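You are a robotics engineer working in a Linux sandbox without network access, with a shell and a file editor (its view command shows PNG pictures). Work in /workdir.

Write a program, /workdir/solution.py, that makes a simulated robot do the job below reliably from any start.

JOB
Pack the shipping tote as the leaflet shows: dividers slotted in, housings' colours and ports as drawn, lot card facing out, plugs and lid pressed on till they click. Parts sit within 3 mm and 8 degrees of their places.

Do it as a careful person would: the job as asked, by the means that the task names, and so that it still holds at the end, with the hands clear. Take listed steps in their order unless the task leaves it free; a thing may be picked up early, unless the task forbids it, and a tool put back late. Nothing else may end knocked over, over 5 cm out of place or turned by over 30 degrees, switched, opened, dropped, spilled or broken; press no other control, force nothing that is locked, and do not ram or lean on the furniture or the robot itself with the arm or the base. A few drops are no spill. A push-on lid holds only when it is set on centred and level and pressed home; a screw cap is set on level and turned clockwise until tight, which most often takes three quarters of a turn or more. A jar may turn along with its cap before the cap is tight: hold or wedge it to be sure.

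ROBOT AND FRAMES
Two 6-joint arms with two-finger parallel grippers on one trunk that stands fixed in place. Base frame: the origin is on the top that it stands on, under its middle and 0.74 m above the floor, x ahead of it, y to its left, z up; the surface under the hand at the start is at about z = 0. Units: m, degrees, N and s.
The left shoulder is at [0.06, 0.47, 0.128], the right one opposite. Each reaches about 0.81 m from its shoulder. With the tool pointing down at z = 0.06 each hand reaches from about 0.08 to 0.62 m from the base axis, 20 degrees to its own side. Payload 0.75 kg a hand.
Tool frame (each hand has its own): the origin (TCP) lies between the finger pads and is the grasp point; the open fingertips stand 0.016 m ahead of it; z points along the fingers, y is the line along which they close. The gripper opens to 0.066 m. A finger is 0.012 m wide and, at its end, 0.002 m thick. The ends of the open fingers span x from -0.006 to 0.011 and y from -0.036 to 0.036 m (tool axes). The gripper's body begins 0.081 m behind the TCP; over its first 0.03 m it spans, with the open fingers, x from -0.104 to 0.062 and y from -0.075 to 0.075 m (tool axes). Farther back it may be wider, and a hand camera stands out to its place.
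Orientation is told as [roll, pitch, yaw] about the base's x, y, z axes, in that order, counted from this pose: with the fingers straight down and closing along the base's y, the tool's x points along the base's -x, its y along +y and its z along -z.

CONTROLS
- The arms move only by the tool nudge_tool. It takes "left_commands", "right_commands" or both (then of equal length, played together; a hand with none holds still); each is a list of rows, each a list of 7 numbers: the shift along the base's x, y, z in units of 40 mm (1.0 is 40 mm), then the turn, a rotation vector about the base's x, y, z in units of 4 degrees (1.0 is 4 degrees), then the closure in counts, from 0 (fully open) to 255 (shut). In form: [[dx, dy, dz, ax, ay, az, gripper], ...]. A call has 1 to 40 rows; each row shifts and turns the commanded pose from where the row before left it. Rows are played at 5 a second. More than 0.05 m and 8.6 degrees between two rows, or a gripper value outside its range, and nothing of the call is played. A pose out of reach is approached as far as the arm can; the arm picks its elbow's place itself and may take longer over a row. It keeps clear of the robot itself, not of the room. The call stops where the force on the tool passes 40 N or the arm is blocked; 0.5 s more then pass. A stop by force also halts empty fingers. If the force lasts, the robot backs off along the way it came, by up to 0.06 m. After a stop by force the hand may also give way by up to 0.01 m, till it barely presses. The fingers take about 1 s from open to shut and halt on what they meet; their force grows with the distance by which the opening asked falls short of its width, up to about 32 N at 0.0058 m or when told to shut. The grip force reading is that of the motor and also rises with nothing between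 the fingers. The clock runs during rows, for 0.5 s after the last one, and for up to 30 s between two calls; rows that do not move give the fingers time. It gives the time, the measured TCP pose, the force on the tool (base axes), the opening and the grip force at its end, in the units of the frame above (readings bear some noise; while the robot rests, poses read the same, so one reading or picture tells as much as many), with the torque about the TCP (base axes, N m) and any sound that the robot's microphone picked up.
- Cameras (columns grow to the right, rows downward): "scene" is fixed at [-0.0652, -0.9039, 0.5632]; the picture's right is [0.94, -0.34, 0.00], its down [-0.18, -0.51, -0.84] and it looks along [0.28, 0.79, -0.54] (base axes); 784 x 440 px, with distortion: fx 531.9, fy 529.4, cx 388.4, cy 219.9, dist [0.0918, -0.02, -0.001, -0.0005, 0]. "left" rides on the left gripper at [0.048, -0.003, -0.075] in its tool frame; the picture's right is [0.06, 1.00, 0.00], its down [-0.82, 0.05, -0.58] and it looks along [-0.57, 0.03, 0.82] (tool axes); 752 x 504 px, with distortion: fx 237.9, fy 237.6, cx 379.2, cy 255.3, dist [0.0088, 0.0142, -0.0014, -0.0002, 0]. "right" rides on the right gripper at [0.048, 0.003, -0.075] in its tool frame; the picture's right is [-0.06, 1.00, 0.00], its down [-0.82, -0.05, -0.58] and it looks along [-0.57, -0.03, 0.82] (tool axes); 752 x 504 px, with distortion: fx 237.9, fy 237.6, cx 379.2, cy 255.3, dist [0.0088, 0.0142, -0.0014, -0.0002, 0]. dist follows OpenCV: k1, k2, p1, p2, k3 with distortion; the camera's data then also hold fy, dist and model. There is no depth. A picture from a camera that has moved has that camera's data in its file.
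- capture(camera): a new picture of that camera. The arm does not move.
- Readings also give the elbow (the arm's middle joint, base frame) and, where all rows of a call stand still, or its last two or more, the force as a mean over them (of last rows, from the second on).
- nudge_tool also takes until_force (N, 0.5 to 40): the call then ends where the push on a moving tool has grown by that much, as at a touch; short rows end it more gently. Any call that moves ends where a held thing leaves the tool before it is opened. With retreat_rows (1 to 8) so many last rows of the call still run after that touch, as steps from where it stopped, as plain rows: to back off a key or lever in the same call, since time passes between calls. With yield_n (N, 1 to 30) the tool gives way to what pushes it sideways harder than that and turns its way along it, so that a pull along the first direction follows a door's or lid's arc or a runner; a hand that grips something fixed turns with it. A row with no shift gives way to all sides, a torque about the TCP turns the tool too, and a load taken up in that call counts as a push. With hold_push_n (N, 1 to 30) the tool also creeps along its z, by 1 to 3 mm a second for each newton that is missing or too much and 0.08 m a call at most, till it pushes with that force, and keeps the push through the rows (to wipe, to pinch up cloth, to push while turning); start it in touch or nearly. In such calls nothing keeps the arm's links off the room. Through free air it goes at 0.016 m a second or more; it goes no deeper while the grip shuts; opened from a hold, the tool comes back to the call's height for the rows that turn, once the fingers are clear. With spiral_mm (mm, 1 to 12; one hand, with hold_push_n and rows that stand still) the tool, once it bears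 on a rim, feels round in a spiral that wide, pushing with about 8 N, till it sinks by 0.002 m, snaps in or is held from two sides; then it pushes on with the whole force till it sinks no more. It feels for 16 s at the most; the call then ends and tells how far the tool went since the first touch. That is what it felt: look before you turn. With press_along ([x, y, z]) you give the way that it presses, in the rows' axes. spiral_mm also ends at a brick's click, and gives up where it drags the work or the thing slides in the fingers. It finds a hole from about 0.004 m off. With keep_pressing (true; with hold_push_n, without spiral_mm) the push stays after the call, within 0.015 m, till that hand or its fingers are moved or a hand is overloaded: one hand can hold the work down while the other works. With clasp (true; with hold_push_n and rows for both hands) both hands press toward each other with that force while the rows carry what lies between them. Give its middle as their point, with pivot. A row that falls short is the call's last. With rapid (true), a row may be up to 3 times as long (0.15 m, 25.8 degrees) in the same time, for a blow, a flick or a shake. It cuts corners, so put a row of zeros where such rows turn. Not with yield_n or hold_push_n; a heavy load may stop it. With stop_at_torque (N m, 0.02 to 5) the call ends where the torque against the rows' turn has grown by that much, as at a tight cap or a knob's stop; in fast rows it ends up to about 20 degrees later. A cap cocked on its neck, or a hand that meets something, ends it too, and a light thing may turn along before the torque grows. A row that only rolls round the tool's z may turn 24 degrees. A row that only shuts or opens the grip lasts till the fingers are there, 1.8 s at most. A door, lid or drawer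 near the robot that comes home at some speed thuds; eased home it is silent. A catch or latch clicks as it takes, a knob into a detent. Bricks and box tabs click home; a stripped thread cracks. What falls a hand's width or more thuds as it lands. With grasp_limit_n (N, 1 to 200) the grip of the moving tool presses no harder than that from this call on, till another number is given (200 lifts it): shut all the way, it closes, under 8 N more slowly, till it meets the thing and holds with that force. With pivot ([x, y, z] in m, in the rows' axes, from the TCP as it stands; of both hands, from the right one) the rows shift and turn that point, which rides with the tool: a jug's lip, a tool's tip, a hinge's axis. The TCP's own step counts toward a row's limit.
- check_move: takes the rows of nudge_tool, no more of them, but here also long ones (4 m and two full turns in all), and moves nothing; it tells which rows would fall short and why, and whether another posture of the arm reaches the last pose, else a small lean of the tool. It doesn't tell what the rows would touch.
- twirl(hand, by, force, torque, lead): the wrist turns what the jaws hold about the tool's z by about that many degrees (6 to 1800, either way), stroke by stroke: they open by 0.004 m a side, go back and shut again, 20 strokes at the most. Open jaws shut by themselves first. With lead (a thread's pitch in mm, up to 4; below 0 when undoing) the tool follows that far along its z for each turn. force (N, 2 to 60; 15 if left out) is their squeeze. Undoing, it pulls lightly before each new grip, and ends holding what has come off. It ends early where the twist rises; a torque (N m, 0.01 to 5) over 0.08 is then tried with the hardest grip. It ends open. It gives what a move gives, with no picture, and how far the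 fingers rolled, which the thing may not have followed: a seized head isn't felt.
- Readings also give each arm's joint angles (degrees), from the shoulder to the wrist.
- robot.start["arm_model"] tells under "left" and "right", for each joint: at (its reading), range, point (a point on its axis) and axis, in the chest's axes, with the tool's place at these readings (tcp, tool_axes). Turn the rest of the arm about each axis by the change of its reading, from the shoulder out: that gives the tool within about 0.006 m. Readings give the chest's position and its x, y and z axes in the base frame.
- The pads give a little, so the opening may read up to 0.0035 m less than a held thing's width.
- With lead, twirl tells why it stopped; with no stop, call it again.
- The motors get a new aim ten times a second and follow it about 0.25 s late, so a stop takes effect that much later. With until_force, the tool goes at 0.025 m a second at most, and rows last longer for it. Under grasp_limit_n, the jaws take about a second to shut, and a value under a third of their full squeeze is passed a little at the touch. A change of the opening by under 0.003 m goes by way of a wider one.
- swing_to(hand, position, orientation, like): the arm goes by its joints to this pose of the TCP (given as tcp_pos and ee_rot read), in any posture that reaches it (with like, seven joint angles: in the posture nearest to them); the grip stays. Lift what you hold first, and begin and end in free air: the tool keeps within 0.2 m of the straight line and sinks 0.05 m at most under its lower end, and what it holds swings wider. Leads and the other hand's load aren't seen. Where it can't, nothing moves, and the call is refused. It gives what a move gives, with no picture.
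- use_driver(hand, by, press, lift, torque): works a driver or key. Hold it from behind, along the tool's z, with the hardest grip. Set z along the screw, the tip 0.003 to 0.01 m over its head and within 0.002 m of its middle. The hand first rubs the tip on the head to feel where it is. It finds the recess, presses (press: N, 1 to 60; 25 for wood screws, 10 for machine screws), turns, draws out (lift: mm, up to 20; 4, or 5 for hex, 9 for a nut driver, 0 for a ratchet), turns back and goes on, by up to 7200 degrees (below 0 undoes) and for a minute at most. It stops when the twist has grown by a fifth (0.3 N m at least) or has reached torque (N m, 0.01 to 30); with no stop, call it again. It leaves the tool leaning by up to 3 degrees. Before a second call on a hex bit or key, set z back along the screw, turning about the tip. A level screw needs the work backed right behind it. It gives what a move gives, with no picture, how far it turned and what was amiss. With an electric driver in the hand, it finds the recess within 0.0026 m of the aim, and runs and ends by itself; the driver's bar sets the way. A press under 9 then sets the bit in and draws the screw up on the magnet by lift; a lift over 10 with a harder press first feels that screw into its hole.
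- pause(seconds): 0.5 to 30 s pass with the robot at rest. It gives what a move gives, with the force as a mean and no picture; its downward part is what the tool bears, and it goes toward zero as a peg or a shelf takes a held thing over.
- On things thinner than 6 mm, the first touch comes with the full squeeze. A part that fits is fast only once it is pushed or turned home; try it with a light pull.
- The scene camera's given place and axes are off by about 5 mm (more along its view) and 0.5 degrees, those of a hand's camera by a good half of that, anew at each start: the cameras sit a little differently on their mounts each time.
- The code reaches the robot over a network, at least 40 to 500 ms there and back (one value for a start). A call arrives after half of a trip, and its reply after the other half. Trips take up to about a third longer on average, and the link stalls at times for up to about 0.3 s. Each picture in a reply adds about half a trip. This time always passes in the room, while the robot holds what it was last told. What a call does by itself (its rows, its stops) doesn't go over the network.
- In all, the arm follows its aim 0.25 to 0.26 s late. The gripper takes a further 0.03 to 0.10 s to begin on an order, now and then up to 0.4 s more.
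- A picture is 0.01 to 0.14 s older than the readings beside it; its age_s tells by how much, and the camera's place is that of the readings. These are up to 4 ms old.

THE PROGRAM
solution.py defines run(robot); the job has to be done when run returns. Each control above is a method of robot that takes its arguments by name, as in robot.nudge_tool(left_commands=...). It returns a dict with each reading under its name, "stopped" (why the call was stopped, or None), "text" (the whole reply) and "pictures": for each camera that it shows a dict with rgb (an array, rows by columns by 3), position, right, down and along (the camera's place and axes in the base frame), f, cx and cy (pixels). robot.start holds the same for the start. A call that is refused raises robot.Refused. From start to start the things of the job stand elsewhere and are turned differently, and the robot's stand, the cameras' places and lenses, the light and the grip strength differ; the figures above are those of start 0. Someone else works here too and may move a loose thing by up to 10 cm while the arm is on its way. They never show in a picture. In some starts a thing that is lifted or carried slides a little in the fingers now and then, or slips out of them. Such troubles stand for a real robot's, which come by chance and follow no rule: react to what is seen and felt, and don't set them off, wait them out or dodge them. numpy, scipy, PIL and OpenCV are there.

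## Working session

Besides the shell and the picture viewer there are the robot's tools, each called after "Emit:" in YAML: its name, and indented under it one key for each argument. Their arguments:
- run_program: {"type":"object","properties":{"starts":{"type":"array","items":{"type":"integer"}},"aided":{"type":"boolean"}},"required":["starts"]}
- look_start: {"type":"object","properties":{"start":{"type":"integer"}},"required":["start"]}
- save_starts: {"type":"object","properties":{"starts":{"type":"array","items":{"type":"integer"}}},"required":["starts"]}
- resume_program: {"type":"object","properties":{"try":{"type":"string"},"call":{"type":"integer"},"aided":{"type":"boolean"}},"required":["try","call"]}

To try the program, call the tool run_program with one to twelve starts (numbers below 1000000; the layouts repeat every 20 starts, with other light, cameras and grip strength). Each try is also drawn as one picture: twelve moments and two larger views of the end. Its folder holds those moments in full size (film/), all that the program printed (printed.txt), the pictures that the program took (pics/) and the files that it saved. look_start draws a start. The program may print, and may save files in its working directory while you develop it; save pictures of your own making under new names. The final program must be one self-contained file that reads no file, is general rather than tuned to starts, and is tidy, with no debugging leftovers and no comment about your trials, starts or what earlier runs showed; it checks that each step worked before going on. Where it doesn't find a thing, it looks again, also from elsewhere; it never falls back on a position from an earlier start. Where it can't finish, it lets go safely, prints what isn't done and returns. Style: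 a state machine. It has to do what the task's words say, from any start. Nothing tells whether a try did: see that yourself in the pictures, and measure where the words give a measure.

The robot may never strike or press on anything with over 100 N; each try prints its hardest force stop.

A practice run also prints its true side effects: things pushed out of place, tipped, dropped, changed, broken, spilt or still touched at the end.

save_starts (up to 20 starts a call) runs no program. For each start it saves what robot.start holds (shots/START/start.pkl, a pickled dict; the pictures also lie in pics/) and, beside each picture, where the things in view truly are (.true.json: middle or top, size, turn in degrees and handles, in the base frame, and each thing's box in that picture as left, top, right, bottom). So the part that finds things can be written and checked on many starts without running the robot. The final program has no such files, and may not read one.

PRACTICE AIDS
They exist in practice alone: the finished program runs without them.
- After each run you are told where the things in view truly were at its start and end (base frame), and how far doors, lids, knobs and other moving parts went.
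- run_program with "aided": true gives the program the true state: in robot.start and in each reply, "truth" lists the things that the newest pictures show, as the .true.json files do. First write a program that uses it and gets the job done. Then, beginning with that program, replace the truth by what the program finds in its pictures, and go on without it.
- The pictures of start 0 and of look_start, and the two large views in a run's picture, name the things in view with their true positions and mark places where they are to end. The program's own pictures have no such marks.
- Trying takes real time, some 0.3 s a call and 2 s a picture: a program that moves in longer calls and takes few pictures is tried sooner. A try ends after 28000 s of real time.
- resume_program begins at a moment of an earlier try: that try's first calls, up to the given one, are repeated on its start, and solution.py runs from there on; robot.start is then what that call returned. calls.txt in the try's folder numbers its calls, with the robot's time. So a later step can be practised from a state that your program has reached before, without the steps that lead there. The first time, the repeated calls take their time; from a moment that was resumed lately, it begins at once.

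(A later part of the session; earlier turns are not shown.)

```bash
cd /workdir && ls && wc -l src/*.py && ls runs 2>/dev/null | tail -20; ls -d */ | head -50
```

```text
__pycache__
build.py
cache
calls
dev
ed.py
ev
judge
lg
lt
mont.py
moved
near
pics
runs
shots
solution.py
src
src_024
src_025
st
start0
v
   158 src/10_geometry.py
   344 src/20_shapes.py
   293 src/30_vision.py
    85 src/40_calibration.py
   269 src/50_arm.py
   246 src/60_recognition.py
   177 src/70_scene.py
   350 src/80_planner.py
   163 src/85_surveyor.py
   382 src/88_handler.py
   225 src/90_packer.py
  2692 total
025_start42
025_start43
025_start44
026_start36
026_start41
026_start42
026_start43
027_start21
027_start23
027_start36
027_start41
027_start43
028_start21
028_start23
028_start36
028_start43
029_start45
029_start46
029_start47
029_start48
__pycache__/
cache/
dev/
pics/
runs/
shots/
src/
src_024/
src_025/
start0/
v/
```

```bash
cd /workdir && cat ev; echo; cat judge; echo; cat build.py; echo; cat ed.py
```

```text
#!/bin/bash
# ev run... : compact story
for r in "$@"; do echo "== $r"; python3 - $r <<'P'
import sys,re
o=[]
for l in open('/workdir/runs/%s/log.txt'%sys.argv[1]):
    w=l.split()
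    if 'CHOOSE' in l: o.append('\n%s %s %s%s c%s l%s%s%s:'%(w[0],w[2],w[3][:4],'L' if ' left ' in l else 'R',w[w.index('cost')+1],w[w.index('lean')+1],' PASS' if 'PASS' in l else ' RELAY'*('RELAY' in l),' FALLEN'*('FALLEN' in l)))
    elif 'SEAT' in l: o.append('S' if 'SEAT True' in l else 's%s'%w[0])
    elif 'CHECK' in l: o.append('ok' if 'CHECK True' in l else 'BAD%s'%w[0])
    elif 'PRINT' in l: o.append('[%s %s]'%(w[0],' '.join(w[2:])[:48]))
    elif 'EXAMINE' in l: o.append('EX%s%s'%(w[0],'-' if 'False' in l else '+'))
    elif 'NOTE' in l: o.append('<%s>'%' '.join(w[:1]+w[2:]))
    elif 'FAIL' in l and w[1] in('held','measure','packed'): o.append(w[1][0]+'!'+w[0])
    elif 'Traceback' in l or 'Error' in l: o.append(l)
s=' '.join(o)
s=re.sub(r'\n(\d+) t=\d+ (....[LR]) c\S+ l\d+: S ok',r' \2',s)
s=re.sub(r' t=\d+','',s).replace(' slipped out of the fing',' SLIP').replace(' housing','').replace('\n','| ')
print(s.replace('  ',' '))
P
done

#!/usr/bin/env python3
# judge run... : worst true offsets at the last sight of each packed thing, and the tote's way
import sys;sys.path.insert(0,'/workdir/dev')
from rp import *
P={'long divider':[(0,0,25)],'short divider':[(x,0,25) for x in(-38,38)],'valve housing':[(x,y,15) for x in(-76,0,76) for y in(-33,33)],'port plug':[(x-13,y,31) for x in(-76,0,76) for y in(-33,33)],'lot card':[(0,-80.2,28)],'tote lid':[(0,0,57)]}
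for run in sys.argv[1:]:
    L=recs(run);last={};way=[];prev=None
    for n,(m,k,r) in enumerate(L):
        T=r.get('truth',[]);to=[t for t in T if t['name']=='shipping tote']
        if not to: continue
        to=to[0];c=np.array(to['centre'])*1e3;a=np.radians(to['yaw'])
        if prev is not None and np.linalg.norm(c-prev)>7: way.append('%d:%.0f'%(n,np.linalg.norm(c-prev)))
        prev=c
        for s in (1,-1):
            R=s*np.array([[np.cos(a),np.sin(a)],[-np.sin(a),np.cos(a)]])
            for t in T:
                for p in P.get(t['name'],[]):
                    x=np.array(t['centre'])*1e3;d=np.r_[R@(x-c)[:2]-(0,8.9),x[2]]-p
                    if np.linalg.norm(d)<8: last.setdefault(s,{})[t['name'],p]=(np.linalg.norm(d),max(t['tilt'],0 if 'plug' in t['name'] else abs((t['yaw']-to['yaw']+90+90*('short' in t['name']))%(360 if t['name'][:3] in('lot','val') else 180)-90)),n)
    b=max(last.values(),key=lambda d:sum(v[0]<3 for v in d.values())) if last else {}
    print(run[4:],' '.join('%s%s %.1f/%d'%(nm.split()[0][:4],'' if len(v)==len(P[nm]) else '(%d!)'%len(v),max([x[0] for x in v]+[0]),max([x[1] for x in v]+[0])) for nm in P for v in [[b[k] for k in b if k[0]==nm]]),'| tote moves',*way)

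"""python3 build.py [dev-file ...]  -> solution.py (plain if no dev file is given) and dev/core.py"""
import glob,sys
s=''.join(open(f).read() for f in sorted(glob.glob('/workdir/src/*.py'))).rstrip()+'\n'
open('/workdir/dev/core.py','w').write(s)
if sys.argv[1:]!=['-']:
    open('/workdir/solution.py','w').write(s+''.join('\n\n'+open(f).read() for f in sys.argv[1:]))

import glob
def path(p): return glob.glob('/workdir/src/'+p+'*')[0] if not p.startswith('/') else p
def sub(p,*prs):
    p=path(p);s=open(p).read()
    for a,b in zip(prs[::2],prs[1::2]):
        assert s.count(a)==1,(p,a,s.count(a));s=s.replace(a,b)
    open(p,'w').write(s)
def cut(p,a,b,new):
    "replace from a up to (not including) b"
    p=path(p);s=open(p).read();assert s.count(a)==1,(a,s.count(a));i=s.index(a);j=s.index(b,i+len(a)) if b else len(s)
    open(p,'w').write(s[:i]+new+s[j:])
```

```bash
cd /workdir && ./ev 029_start45 029_start46 029_start47 029_start48 | cut -c1-2200
```

```text
== 029_start45
| 50 longL c0.0 l0: <61 drop 0.5> [62 insert: the long divider SLIP] EX73+ | 73 longL c8.1 l46 PASS FALLEN: [81 pick: the long divider SLIPer] EX92+ | 92 longL c8.1 l46 PASS FALLEN: <111 carry INSERT r 0.6> S ok | 140 shorL c0.0 l0: <152 drop 0.2> [153 insert: the short divider slipped out of the fin] EX162+ shorL | 201 shorL c7.0 l44 PASS FALLEN: <213 drop 0.7> [214 hand_over: the short divider slipped out of the ] EX224- EX233- EX282- EX296- EX306- EX318- EX330- EX344- EX352- EX356- EX361- EX373- EX382- EX388- EX394+ EX402- [402 choose: the left hand has no way back] EX696- EX701- EX715- EX721- EX735- EX749+ EX756- EX758- EX762- EX774- EX786- EX792- EX800- 801 Traceback (most recent call last):|   if s.n>G.get('cap',1050): raise RuntimeError('cap')| RuntimeError: cap| [801 CRASH RuntimeError('cap')]
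== 029_start46
| 50 longL c0.0 l0: <64 drop 0.2> [65 insert: the long divider SLIP] EX76+ | 76 longL c7.9 l45 PASS FALLEN: <99 carry INSERT r 0.0> S ok | 129 shorL c0.0 l0: <141 drop 0.2> [142 insert: the short divider slipped out of the fin] EX151+ shorL | 183 shorL c0.2 l0: <199 drop 0.6> [200 insert: the short divider slipped out of the fin] EX211+ 801 Traceback (most recent call last):|   if s.n>G.get('cap',1050): raise RuntimeError('cap')| RuntimeError: cap| [801 CRASH RuntimeError('cap')]
== 029_start47
| 54 longL c0.0 l0: <68 drop 0.3> [69 insert: the long divider SLIP] EX80+ longL | 114 shorL c0.1 l0: <128 drop 0.6> [129 insert: the short divider slipped out of the fin] EX138+ shorL | 171 shorL c7.4 l45 PASS FALLEN: <186 drop 0.2> [187 hand_over: the short divider slipped out of the ] EX196+ | 196 shorL c7.4 l45 PASS FALLEN: <219 carry INSERT r 0.3> S ok | 251 lotL c0.6 l0: <261 drop 0.6> [262 insert: the lot card SLIPers] EX271+ | 271 lotL c11.3 l43 PASS FALLEN: <298 carry INSERT r 5.6> <306 read> h!310 s320 h!325 S ok [340 The tote is packed.]
== 029_start48
| 50 longL c0.0 l0: <60 drop 0.5> [61 insert: the long divider SLIP] EX78- EX92- EX151+ EX165- EX177- EX181- EX197+ EX212- EX215- EX227- EX243- EX257- EX271- EX281+ | 281 longL c8.0 l44 PASS FALLEN: <303 carry INSERT r 0.4> S ok | 329 shorL c0.0 l0: <340 drop 0.1> [341 insert: the short divider slipped out of the fin] EX350+ shorL | 383 shorL c8.9 l45 PASS FALLEN: <398 drop 0.5> [399 hand_over: the short divider slipped out of the ] EX410+ <410 drag [39.5 63.8]> m!412 EX418+ 801 Traceback (most recent call last):|   if s.n>G.get('cap',1050): raise RuntimeError('cap')| RuntimeError: cap| [801 CRASH RuntimeError('cap')]
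```

```bash
cd /workdir && cat src/70_scene.py src/85_surveyor.py src/90_packer.py
```

```text
# --------------------------------------------------------------------- scene

def robot_solids():
    """The arms' feet and the camera pole between them."""
    solids = [(np.eye(4), Drum(52, (0, 100))), (np.eye(4), Block((-200, 15), (-25, 25), (0, 500)))]
    for x, y, _ in SHOULDERS.values():
        solids += [(shift(x, y), Drum(105, (0, 20))), (shift(x, y), Drum(72, (0, 165)))]
    return solids


def nearby(solids, point, radius):
    return [(inverse(pose), solid) for pose, solid in solids
            if solid.distance(apply(inverse(pose), point)) < radius]


def clearance(points, near):
    return min((solid.distance(apply(into, points)).min() for into, solid in near), default=1.0)


class Scene:
    """What is known of the table: loose parts, fixtures, the tote and what is in it."""

    def __init__(self, robot):
        self.robot = robot
        self.calibration = Calibration(SHOULDERS)
        self.arms = [Arm(robot, name, self.calibration) for name in SHOULDERS]
        self.table_colours = {}
        self.loose, self.wood, self.leads = [], [], []
        self.filled = {}
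        self.leaflet = None

    @property
    def tote(self):
        return self.calibration.tote

    @property
    def packed(self):
        return list(self.filled.values())

    def in_tote(self, thing):
        return Thing(TOTE, self.tote).distance(thing.middle) < 0.02

    def other(self, arm):
        return self.arms[arm is self.arms[0]]

    def wood_solids(self):
        return [solid for thing in self.wood for solid in thing.solids]

    def tote_solids(self, but=None):
        if self.tote is None:
            return []
        things = [Thing(TOTE, np.eye(4))] + [thing for thing in self.packed if thing is not but]
        return [solid for thing in things for solid in thing.within(self.tote).solids]

    def obstacles(self, but=None):
        things = self.wood + self.loose
        if self.leaflet:
            things += [self.leaflet, Thing(WALL, shift(self.leaflet.pose[0, 3]))]
        return ROBOT_SOLIDS + self.tote_solids(but) + [
            solid for thing in things if thing is not but for solid in thing.solids]

    def capture(self, arm):
        picture = self.robot.capture(camera=arm.name)["pictures"][arm.name]
        self.calibration.arm_moved(arm.name, arm.q)
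        view = View(picture, arm.tool @ arm.mount, self.table_colours.get(arm.name))
        self.table_colours[arm.name] = view.table_colour
        return view

    def calibrate_camera(self, arm):
        """Finds where a camera sits on its hand from how the open fingers look."""
        view = self.capture(arm)
        view.pose = np.eye(4)
        into = adjoint(arm.given_mount)
        fit = view.fit(finger_edges(arm.opening), inverse(arm.given_mount),
                       into @ spread(2.5, 0.2) @ into.T, reach=25)
        if fit.good(0.8):
            arm.mount = inverse(fit.pose)
        return fit.good(0.8)

    def look(self, arm):
        view = self.capture(arm)
        for hull in finger_hulls(arm.opening + 4 * MM * bool(arm.held)):
            view.cover(apply(arm.tool, hull))
        return view

    def screens(self, arm, loads=True):
        """What the hands put between an arm's camera and the table."""
        held = [hand.held.within(hand.tool) for hand in self.arms if hand.held and loads]
        return self.other(arm).solids + [solid for thing in held for solid in thing.solids]

    def track_tote(self, arm, view, mm=0.1, degrees=0.05, least=0.7):
        """Fits the tote, which may have moved so much, and learns from it if it fits."""
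        slopes, doubt = self.calibration.tote_doubt(arm.name, arm.q)
        moved = spread((mm, mm, 0), (0, 0, degrees))
        doubt = doubt + moved
        screens = [(None, solid) for solid in TOTE.solids] + self.screens(arm)
        screens += [solid for thing in self.packed if thing.shape in (CARD, LID)
                    for solid in thing.within(self.tote).solids]
        starts, bare = [None], view.without(BLUE)
        if np.trace(doubt[:3, :3]) > (6 * MM) ** 2:
            filled = NEUTRAL | (PURPLE | ORANGE | RED | WOOD) * bool(self.packed)
            starts = [bare.search(TOTE.body, filled, self.tote, doubt, rim)
                      for rim in (0.008, 0.02)] + starts
        fit = max((bare.fit(TOTE.edges, self.tote, doubt, screens, start) for start in starts),
                  key=lambda fit: fit.share * min(fit.count, 100))
        if not fit.good(least, 40):
            return False
        self.calibration.learn(slopes, moved, doubt, fit)
        view.pose = arm.tool @ arm.mount
        return True

    def follow_tote(self, arm, view):
        """Tracks the tote, allowing for ever larger moves, and lastly for faint edges."""
        allowances = ((0.1, 0.05, 0.75), (6, 3, 0.8), (40, 12, 0.88), (0.1, 0.05, 0.58))
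        return any(self.track_tote(arm, view, *allowance) for allowance in allowances)

    def find_tote(self, arm, view):
        """Seeks the tote anywhere in a picture."""
        for guess in totes_in(view):
            doubt = self.calibration.doubt(arm.name, arm.q, guess) + on_table(guess, 20, 12, 0, 0)
            fit = match(view, Thing(TOTE, guess), doubt, self.screens(arm))
            pose = holder_side(view, fit.pose) if fit.good(0.5, 60) else None
            if pose is not None:
                self.calibration.tote = standing(*pose[:2, 3], heading(pose))
                if self.track_tote(arm, view, 15, 4, 0.8):
                    return True
        return False

    def cover_fixtures(self, view):
        for pose, solid in ROBOT_SOLIDS + self.leaflet.solids:
            view.cover(apply(pose, solid.corners))

    def notice(self, view, shapes=PARTS):
        """Takes in the loose parts that a picture shows, and forgets those that are gone."""
        self.cover_fixtures(view)
        view.cover(apply(self.tote, TOTE.body.corners), 1)
        for thing in list(self.loose):
            inside = (thing.corners + thing.middle) / 2
            if (view.shows(view.project(thing.corners)).all()
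                    and view.share(inside, thing.shape.colour) == 0):
                self.forget(thing)
        for group, middle, thing in parts_in(view, shapes, self.wood_solids()):
            if thing is None:
                self.leads.append((group, middle))
            else:
                self.remember(thing)

    def notice_wood(self, view):
        self.cover_fixtures(view)
        for wood in wood_in(view):
            same = [old for old in self.wood if length(old.middle - wood.middle) < 0.09]
            best = max(same + [wood], key=lambda thing: np.prod(thing.shape.body.half))
            self.wood = [old for old in self.wood if old not in same] + [best]

    def stray_patch(self, view, shape, spot, radius):
        """The largest patch of a shape's colour near a spot that no known thing explains."""
        self.cover_fixtures(view)
        for thing in self.loose + [thing.within(self.tote) for thing in self.packed]:
            if thing.shape.colour & shape.colour:
                view.cover(thing.corners, 2)
        patches = [pixels for pixels in view.blobs(shape.colour, 40, opened=3, closed=3)
                   if length(view.locate(pixels.mean(0), 0.025)[0, :2] - spot[:2]) < radius]
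        return max(patches, key=len, default=None)

    def remember(self, thing):
        same = [old for old in self.loose if length((old.middle - thing.middle)[:2]) < 0.012
                or old.shape is thing.shape and old.distance(thing.middle) < 5 * MM]
        if not (thing.unsure and any(old.shape is thing.shape for old in same)):
            self.loose = [old for old in self.loose if old not in same] + [thing]

    def forget(self, thing):
        self.loose = [old for old in self.loose if old is not thing]


ROBOT_SOLIDS = robot_solids()



# ----------------------------------------------------------------- surveying

class Surveyor:
    """Takes the hand cameras round the table to find things."""
    SPOTS = ((0.1, -0.24), (0.27, -0.36), (0.45, -0.38), (0.36, -0.14),
             (0.16, 0.05), (0.42, 0.08), (0.25, 0.33), (0.48, 0.38))

    def __init__(self, scene, planner):
        self.scene, self.planner = scene, planner

    def place_cameras(self):
        """Draws the hands back and finds where the cameras sit on them."""
        for arm in reversed(self.scene.arms):
            arm.move(shift(0.27 - arm.tool[0, 3], 0, max(0.24 - arm.tool[2, 3], 0)) @ arm.tool, 0.2)
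            for lean, y in ((25, 0.38), (35, 0.3), (10, 0.45), (0, 0.25)):
                pose = standing(0.3, y * np.sign(arm.shoulder[1]), 0, 0.22) @ turn_y(lean * DEG)
                arm.follow([arm.posture(pose @ DOWNWARD)])
                if self.scene.calibrate_camera(arm):
                    break

    def find_leaflet(self):
        arm, guess = self.scene.arms[0], standing(0.5, -0.04) @ LEAFLET_LEAN
        for y, elevation in ((0.0, 42), (0.08, 55), (-0.05, 50)):
            pose = viewpoint((0.52, y, 0.06), -8 * DEG, elevation * DEG, 0.38)
            if self.planner.view_from(arm, [pose]):
                doubt = self.scene.calibration.doubt(arm.name, arm.q, guess)
                leaflet = leaflet_in(self.scene.look(arm), guess, doubt)
                if leaflet:
                    self.scene.leaflet = leaflet
                    return
        raise Trouble("the leaflet's stand is not in sight")

    def nearer_first(self, spot):
        return sorted(self.scene.arms, key=lambda arm: length(arm.shoulder[:2] - spot[:2]))

    def views_of(self, spot, elevations=(80, 70, 60, 50), turn=0.0, distance=0.33):
        """A picture of a spot from each hand that can get one, the free or nearer one first."""
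        for arm in sorted(self.nearer_first(spot), key=lambda arm: bool(arm.held)):
            poses = [viewpoint((*spot[:2], 0), azimuth + turn, elevation * DEG, distance)
                     for elevation in elevations for azimuth in (0, bearing(arm, spot))]
            if self.planner.view_from(arm, poses):
                yield arm, self.scene.look(arm)

    def views_round(self, spot):
        yield from self.views_of(spot, distance=0.22)
        yield from self.views_of(spot, (60, 50, 68), distance=0.22)
        yield from self.views_of(spot, (40, 30), distance=0.3)

    def find_tote(self):
        spots = [(0.28, 0.05), (0.35, 0.04), (0.2, 0.05), (0.28, -0.06), (0.28, 0.16)]
        known = self.scene.tote is not None
        for elevations, spot in product(((85, 75, 65, 55), (50, 40)),
                                        [self.scene.tote[:2, 3]] + spots if known else spots):
            for arm, view in self.views_of(spot, elevations, distance=0.36):
                if known and self.scene.follow_tote(arm, view) or self.scene.find_tote(arm, view):
                    return
        raise Trouble("the tote is not in sight")

    def calibrate_arms(self):
        """Each hand looks at the tote from several sides, to learn its arm's errors."""
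        looks = ((0, 70, 0.3), (0, 62, 0.19), (35, 80, 0.23), (-40, 75, 0.21), (80, 85, 0.19),
                 (0, 45, 0.27), (25, 50, 0.25), (-25, 50, 0.25), (0, 55, 0.36), (0, 35, 0.3))
        for arm in self.scene.arms:
            learnt = 0
            for turn, elevation, distance in looks:
                middle = apply(self.scene.tote, (0, 0, 0.04))
                azimuth = bearing(arm, middle) + turn * DEG * np.sign(arm.shoulder[1])
                pose = viewpoint(middle, azimuth, elevation * DEG, distance)
                if learnt < 5 and self.planner.view_from(arm, [pose], room=0.03):
                    learnt += self.scene.track_tote(arm, self.scene.look(arm), least=0.75)
            if learnt < 3:
                raise Trouble("the tote is not where it was")
            if arm is self.scene.arms[0]:
                self.find_leaflet()

    def look_at(self, spot, **angles):
        for arm, view in islice(self.views_of(spot, **angles), 1):
            self.scene.track_tote(arm, view, least=0.8)
            self.scene.notice_wood(view)
            self.scene.notice(view)

    def survey(self):
        for spot in self.SPOTS:
            self.look_at(spot)

    def known(self, shape):
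        return [thing for thing in self.scene.loose if thing.shape is shape and not thing.unsure]

    def _leads(self, shape):
        """Where something was seen that might be a part of this shape."""
        return [thing.middle for thing in self.scene.loose if thing.shape is shape] + [
            spot for shapes, spot in reversed(self.scene.leads) if shape in shapes
            and all(thing.distance(spot) > 0.015 for thing in self.scene.loose)]

    def examine(self, shape, spot, radius):
        """Seeks a part that lies anyhow near a spot, from three sides; tells if it is there."""
        sightings = []
        distance = 0.2 + shape.body.half[0] / 2
        for turn, elevation in ((0, 85), (50, 62), (-50, 62), (0, 55), (0, 72), (90, 70), (-90, 70)):
            angles = (elevation,), turn * DEG, distance + 0.05 * (not sightings)
            for arm, view in islice(self.views_of(spot, *angles), int(len(sightings) < 3)):
                self.scene.track_tote(arm, view, least=0.8)
                pixels = self.scene.stray_patch(view, shape, spot, radius)
                if pixels is not None:
                    sightings.append((view, pixels))
                    spot, radius = view.locate(pixels.mean(0), 0.025)[0], 0.06
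        thing = posed(shape, sightings, self.scene.obstacles()) if len(sightings) > 1 else None
        if thing is not None:
            self.scene.remember(thing)
        return thing is not None

    def read_mark(self, thing):
        """Looks at an unsure thing from either side, to see which way its mark faces."""
        sides = [np.arctan2(*(sign * thing.pose[1::-1, 1])) for sign in (1, -1)]
        for side, arm in product(sides, self.nearer_first(thing.middle)):
            poses = [viewpoint(thing.middle, side + turn * DEG, elevation * DEG, 0.2)
                     for elevation in (55, 65) for turn in (0, 30, -30)]
            if thing.unsure and self.planner.view_from(arm, poses):
                view = self.scene.look(arm)
                fit = best_match(view, thing, on_table(thing.pose, 3, 3), self.scene.wood_solids())
                if fit.good(0.7):
                    thing = faced([view], Thing(thing.shape, fit.pose))
                    self.scene.remember(thing)

    def examine_anew(self, part):
        for thing in list(self.scene.loose):
            if thing.shape is part.shape and thing.distance(part.middle) < 5 * MM:
                self.scene.forget(thing)
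        self.examine(part.shape, part.middle, 0.06)

    def examine_tote(self, shape):
        return self.examine(shape, self.scene.tote[:3, 3], 0.15)

    def search(self, shape):
        """Follows up leads and goes over the table, from ever new angles, till it finds a part."""
        def look(spot):
            self.look_at(spot, **angles)
            for thing in [thing for thing in self.scene.loose if thing.shape is shape]:
                if not self.known(shape):
                    self.read_mark(thing)

        for angles in ({"distance": 0.26 + shape.body.half[0] / 2},
                       {"elevations": (55, 65, 45), "distance": 0.24},
                       {"elevations": (65, 75, 55), "turn": 40 * DEG, "distance": 0.28}):
            self._visit(shape, look)
            if not any(thing.shape is shape for thing in self.scene.loose):
                self._visit(shape, lambda spot: self.examine(shape, spot, 0.06))
                self._visit(shape, look, self.SPOTS)
        if not self.known(shape):
            self.examine_tote(shape)
        return bool(self.known(shape))

    def _visit(self, shape, look, more=()):
        seen = []
        while not self.known(shape):
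            spots = [np.array(spot[:2]) for spot in self._leads(shape) + list(more)
                     if all(length(old - spot[:2]) > 0.04 for old in seen)]
            if not spots:
                return
            seen.append(spots[0])
            look(spots[0])


# ------------------------------------------------------------------- packing

class State(Enum):
    PREPARE = auto()
    CHOOSE = auto()
    PICK = auto()
    DRAG = auto()
    CARRY = auto()
    HAND_OVER = auto()
    INSERT = auto()
    SET_DOWN = auto()
    CHECK = auto()
    INSPECT = auto()
    RECOVER = auto()
    LEAVE = auto()
    DONE = auto()


class Packer:
    """The state machine. Each state is a method that returns the next state."""
    PATIENCE = 20

    def __init__(self, robot):
        self.scene = Scene(robot)
        self.planner = Planner(self.scene)
        self.surveyor = Surveyor(self.scene, self.planner)
        self.handler = Handler(self.scene, self.planner)
        self.prepared = self.inspected = False
        self.part = self.place = self.leg = None
        self.attempts = self.most = 0

    def run(self):
        state = State.PREPARE
        while state is not State.DONE:
            try:
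                state = getattr(self, state.name.lower())()
            except Trouble as trouble:
                print(f"{state.name.lower()}: {trouble}")
                self.attempts += 1
                if state is State.LEAVE:
                    break
                state = State.RECOVER if self.attempts < self.PATIENCE else State.LEAVE
        missing = [place.shape.name for place in chain(*STEPS) if place not in self.scene.filled]
        print("Not done: " + ", ".join(missing) if missing else "The tote is packed.")

    @property
    def target(self):
        return self.place.target(self.scene.tote)

    def prepare(self):
        self.surveyor.place_cameras()
        self.surveyor.find_leaflet()
        self.surveyor.find_tote()
        self.surveyor.calibrate_arms()
        self.surveyor.survey()
        self.prepared = True
        return State.CHOOSE

    def due(self):
        """The empty places of the first step that is not done."""
        steps = ([place for place in step if place not in self.scene.filled] for step in STEPS)
        return next(filter(None, steps), [])

    def choose(self):
        """Takes the easiest part and place of those that are due."""
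        places = self.due()
        if not places or self.attempts >= self.PATIENCE:
            return State.LEAVE
        shape = places[0].shape
        if shape is LID and not self.inspected:
            return State.INSPECT
        if not self.surveyor.search(shape):
            print(f"No {shape.name} is to be found.")
            return State.LEAVE
        options = []
        for part in self.surveyor.known(shape):
            picks = self.planner.picks(part, 15 if part.upright else 5)
            for place in places:
                leg = self.planner.onto(part, picks, place.target(self.scene.tote))
                ease = (not leg.in_place, leg.cost) if leg else (True, np.inf)
                options.append(((not self.scene.in_tote(part), *ease), part, picks, place))
        options.sort(key=lambda option: option[0])
        self.attempts += 1
        for _, self.part, picks, self.place in options:
            self.leg = self.planner.plan(self.part, picks, self.target)
            if self.leg:
                return State.PICK
        _, self.part, _, self.place = options[0]
        self.leg = self.planner.drag(self.part, self.target)
        if self.leg:
            return State.DRAG
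        self.surveyor.examine_anew(self.part)
        return State.CHOOSE

    def drag(self):
        self.handler.drag(self.part, self.leg)
        self.planner.withdraw(self.leg.arm)
        self.surveyor.examine_anew(self.part)
        return State.CHOOSE

    def onward(self):
        if self.leg.final:
            return State.INSERT
        return State.HAND_OVER if self.leg.taker else State.SET_DOWN

    def pick(self):
        if self.handler.pick(self.part, self.leg):
            return self.onward()
        self.planner.withdraw(self.leg.arm)
        if not self.part.upright:
            self.surveyor.examine_anew(self.part)
        return State.CHOOSE

    def hold(self):
        """A leg that begins with the grasp in which the part is held now."""
        leg = self.leg if self.leg.arm.held else self.leg.taker
        held = leg.arm.held.pose
        return Leg(leg.arm, leg.shape, leg.grip, inverse(held), 0.0, leg.arm.tool @ held)

    def carry(self):
        """Plans anew for a part that is in the hand."""
        leg = (self.place in self.due() and self.planner.plan(self.part, [self.hold()], self.target)
               or self.planner.put_aside(self.part, self.hold()))
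        if leg is None:
            return State.LEAVE
        self.leg = leg
        return self.onward()

    def hand_over(self):
        self.handler.hand_over(self.leg)
        return State.CARRY

    def insert(self):
        self.handler.insert(self.leg, self.place)
        return State.CHECK

    def set_down(self):
        self.handler.set_down(self.leg)
        return State.CHOOSE

    def sits(self, place, view):
        """Whether a picture shows a part in its place."""
        thing, room = Thing(place.shape, place.pose), (4 if place.carrier else 2.7) * MM
        if not self.handler.measure_packed(view, thing):
            return False
        off = thing.corners - Thing(place.shape, place.pose).corners
        if length(off.mean(0)) > room or length(off).max() > 1.5 * room:
            return False
        self.scene.filled[place] = thing
        return True

    def verify(self, places, views=()):
        """Looks at packed parts, if need be from all sides; seeks those that are not in place."""
        doubtful = list(places)
        for place in places:
            spot = apply(self.scene.tote, place.pose[:3, 3])
            views = chain(views, self.surveyor.views_round(spot))
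            while place in doubtful and (sight := next(views, None)):
                if self.scene.follow_tote(*sight):
                    doubtful = [other for other in doubtful if not self.sits(other, sight[1])]
            views = ()
        for place in doubtful:
            if place.carrier not in doubtful:
                print(f"The {place.shape.name} is not in its place.")
                del self.scene.filled[place]
                if place.shape is CARD:
                    # It may only lean in its holder, so it is first sought there.
                    self.scene.remember(Thing(CARD, place.target(self.scene.tote)))
                else:
                    self.surveyor.examine_tote(place.shape)
        return not doubtful

    def check(self):
        arm, place = self.leg.arm, self.place
        self.scene.filled[place] = Thing(place.shape, place.pose)
        arm.grip(WIDEST)
        places = [place] + [place.carrier] * bool(place.carrier)
        if self.verify(places, [(arm, self.scene.look(arm))]) and len(self.scene.filled) > self.most:
            self.most, self.attempts = len(self.scene.filled), 0
        return State.CHOOSE

    def inspect(self):
        """Looks over all that is packed, before the lid hides it."""
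        self.inspected = self.verify(list(self.scene.filled))
        return State.CHOOSE

    def recover(self):
        """Frees the hands and finds out what they hold and where things are now."""
        dropped = [arm.held.within(arm.tool) for arm in self.scene.arms if arm.lost_load]
        for arm in self.scene.arms:
            if arm.lost_load:
                self.scene.leads.append(([arm.held.shape], arm.tool[:3, 3]))
                arm.held = None
                arm.grip(0)
            elif arm.held and arm.burdened:
                self.handler.unburden(arm)
            self.planner.withdraw(arm)
        if not self.prepared:
            return State.PREPARE
        self.scene.calibration.tote_touched()
        self.surveyor.find_tote()
        for thing in dropped:
            if not self.surveyor.examine(thing.shape, thing.middle, 0.13):
                self.surveyor.examine_tote(thing.shape)
        if not any(arm.held for arm in self.scene.arms):
            return State.CHOOSE
        if self.place.carrier in self.scene.filled:
            self.verify([self.place.carrier])
        return State.CARRY

    def leave(self):
        """Lets go of whatever is held and takes both hands clear."""
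        for arm in self.scene.arms:
            leg = arm.held and self.planner.put_aside(self.part, self.hold())
            if leg:
                self.handler.set_down(leg)
            self.planner.withdraw(arm)
            self.planner.park(arm)
        return State.DONE


def run(robot):
    Packer(robot).run()
```

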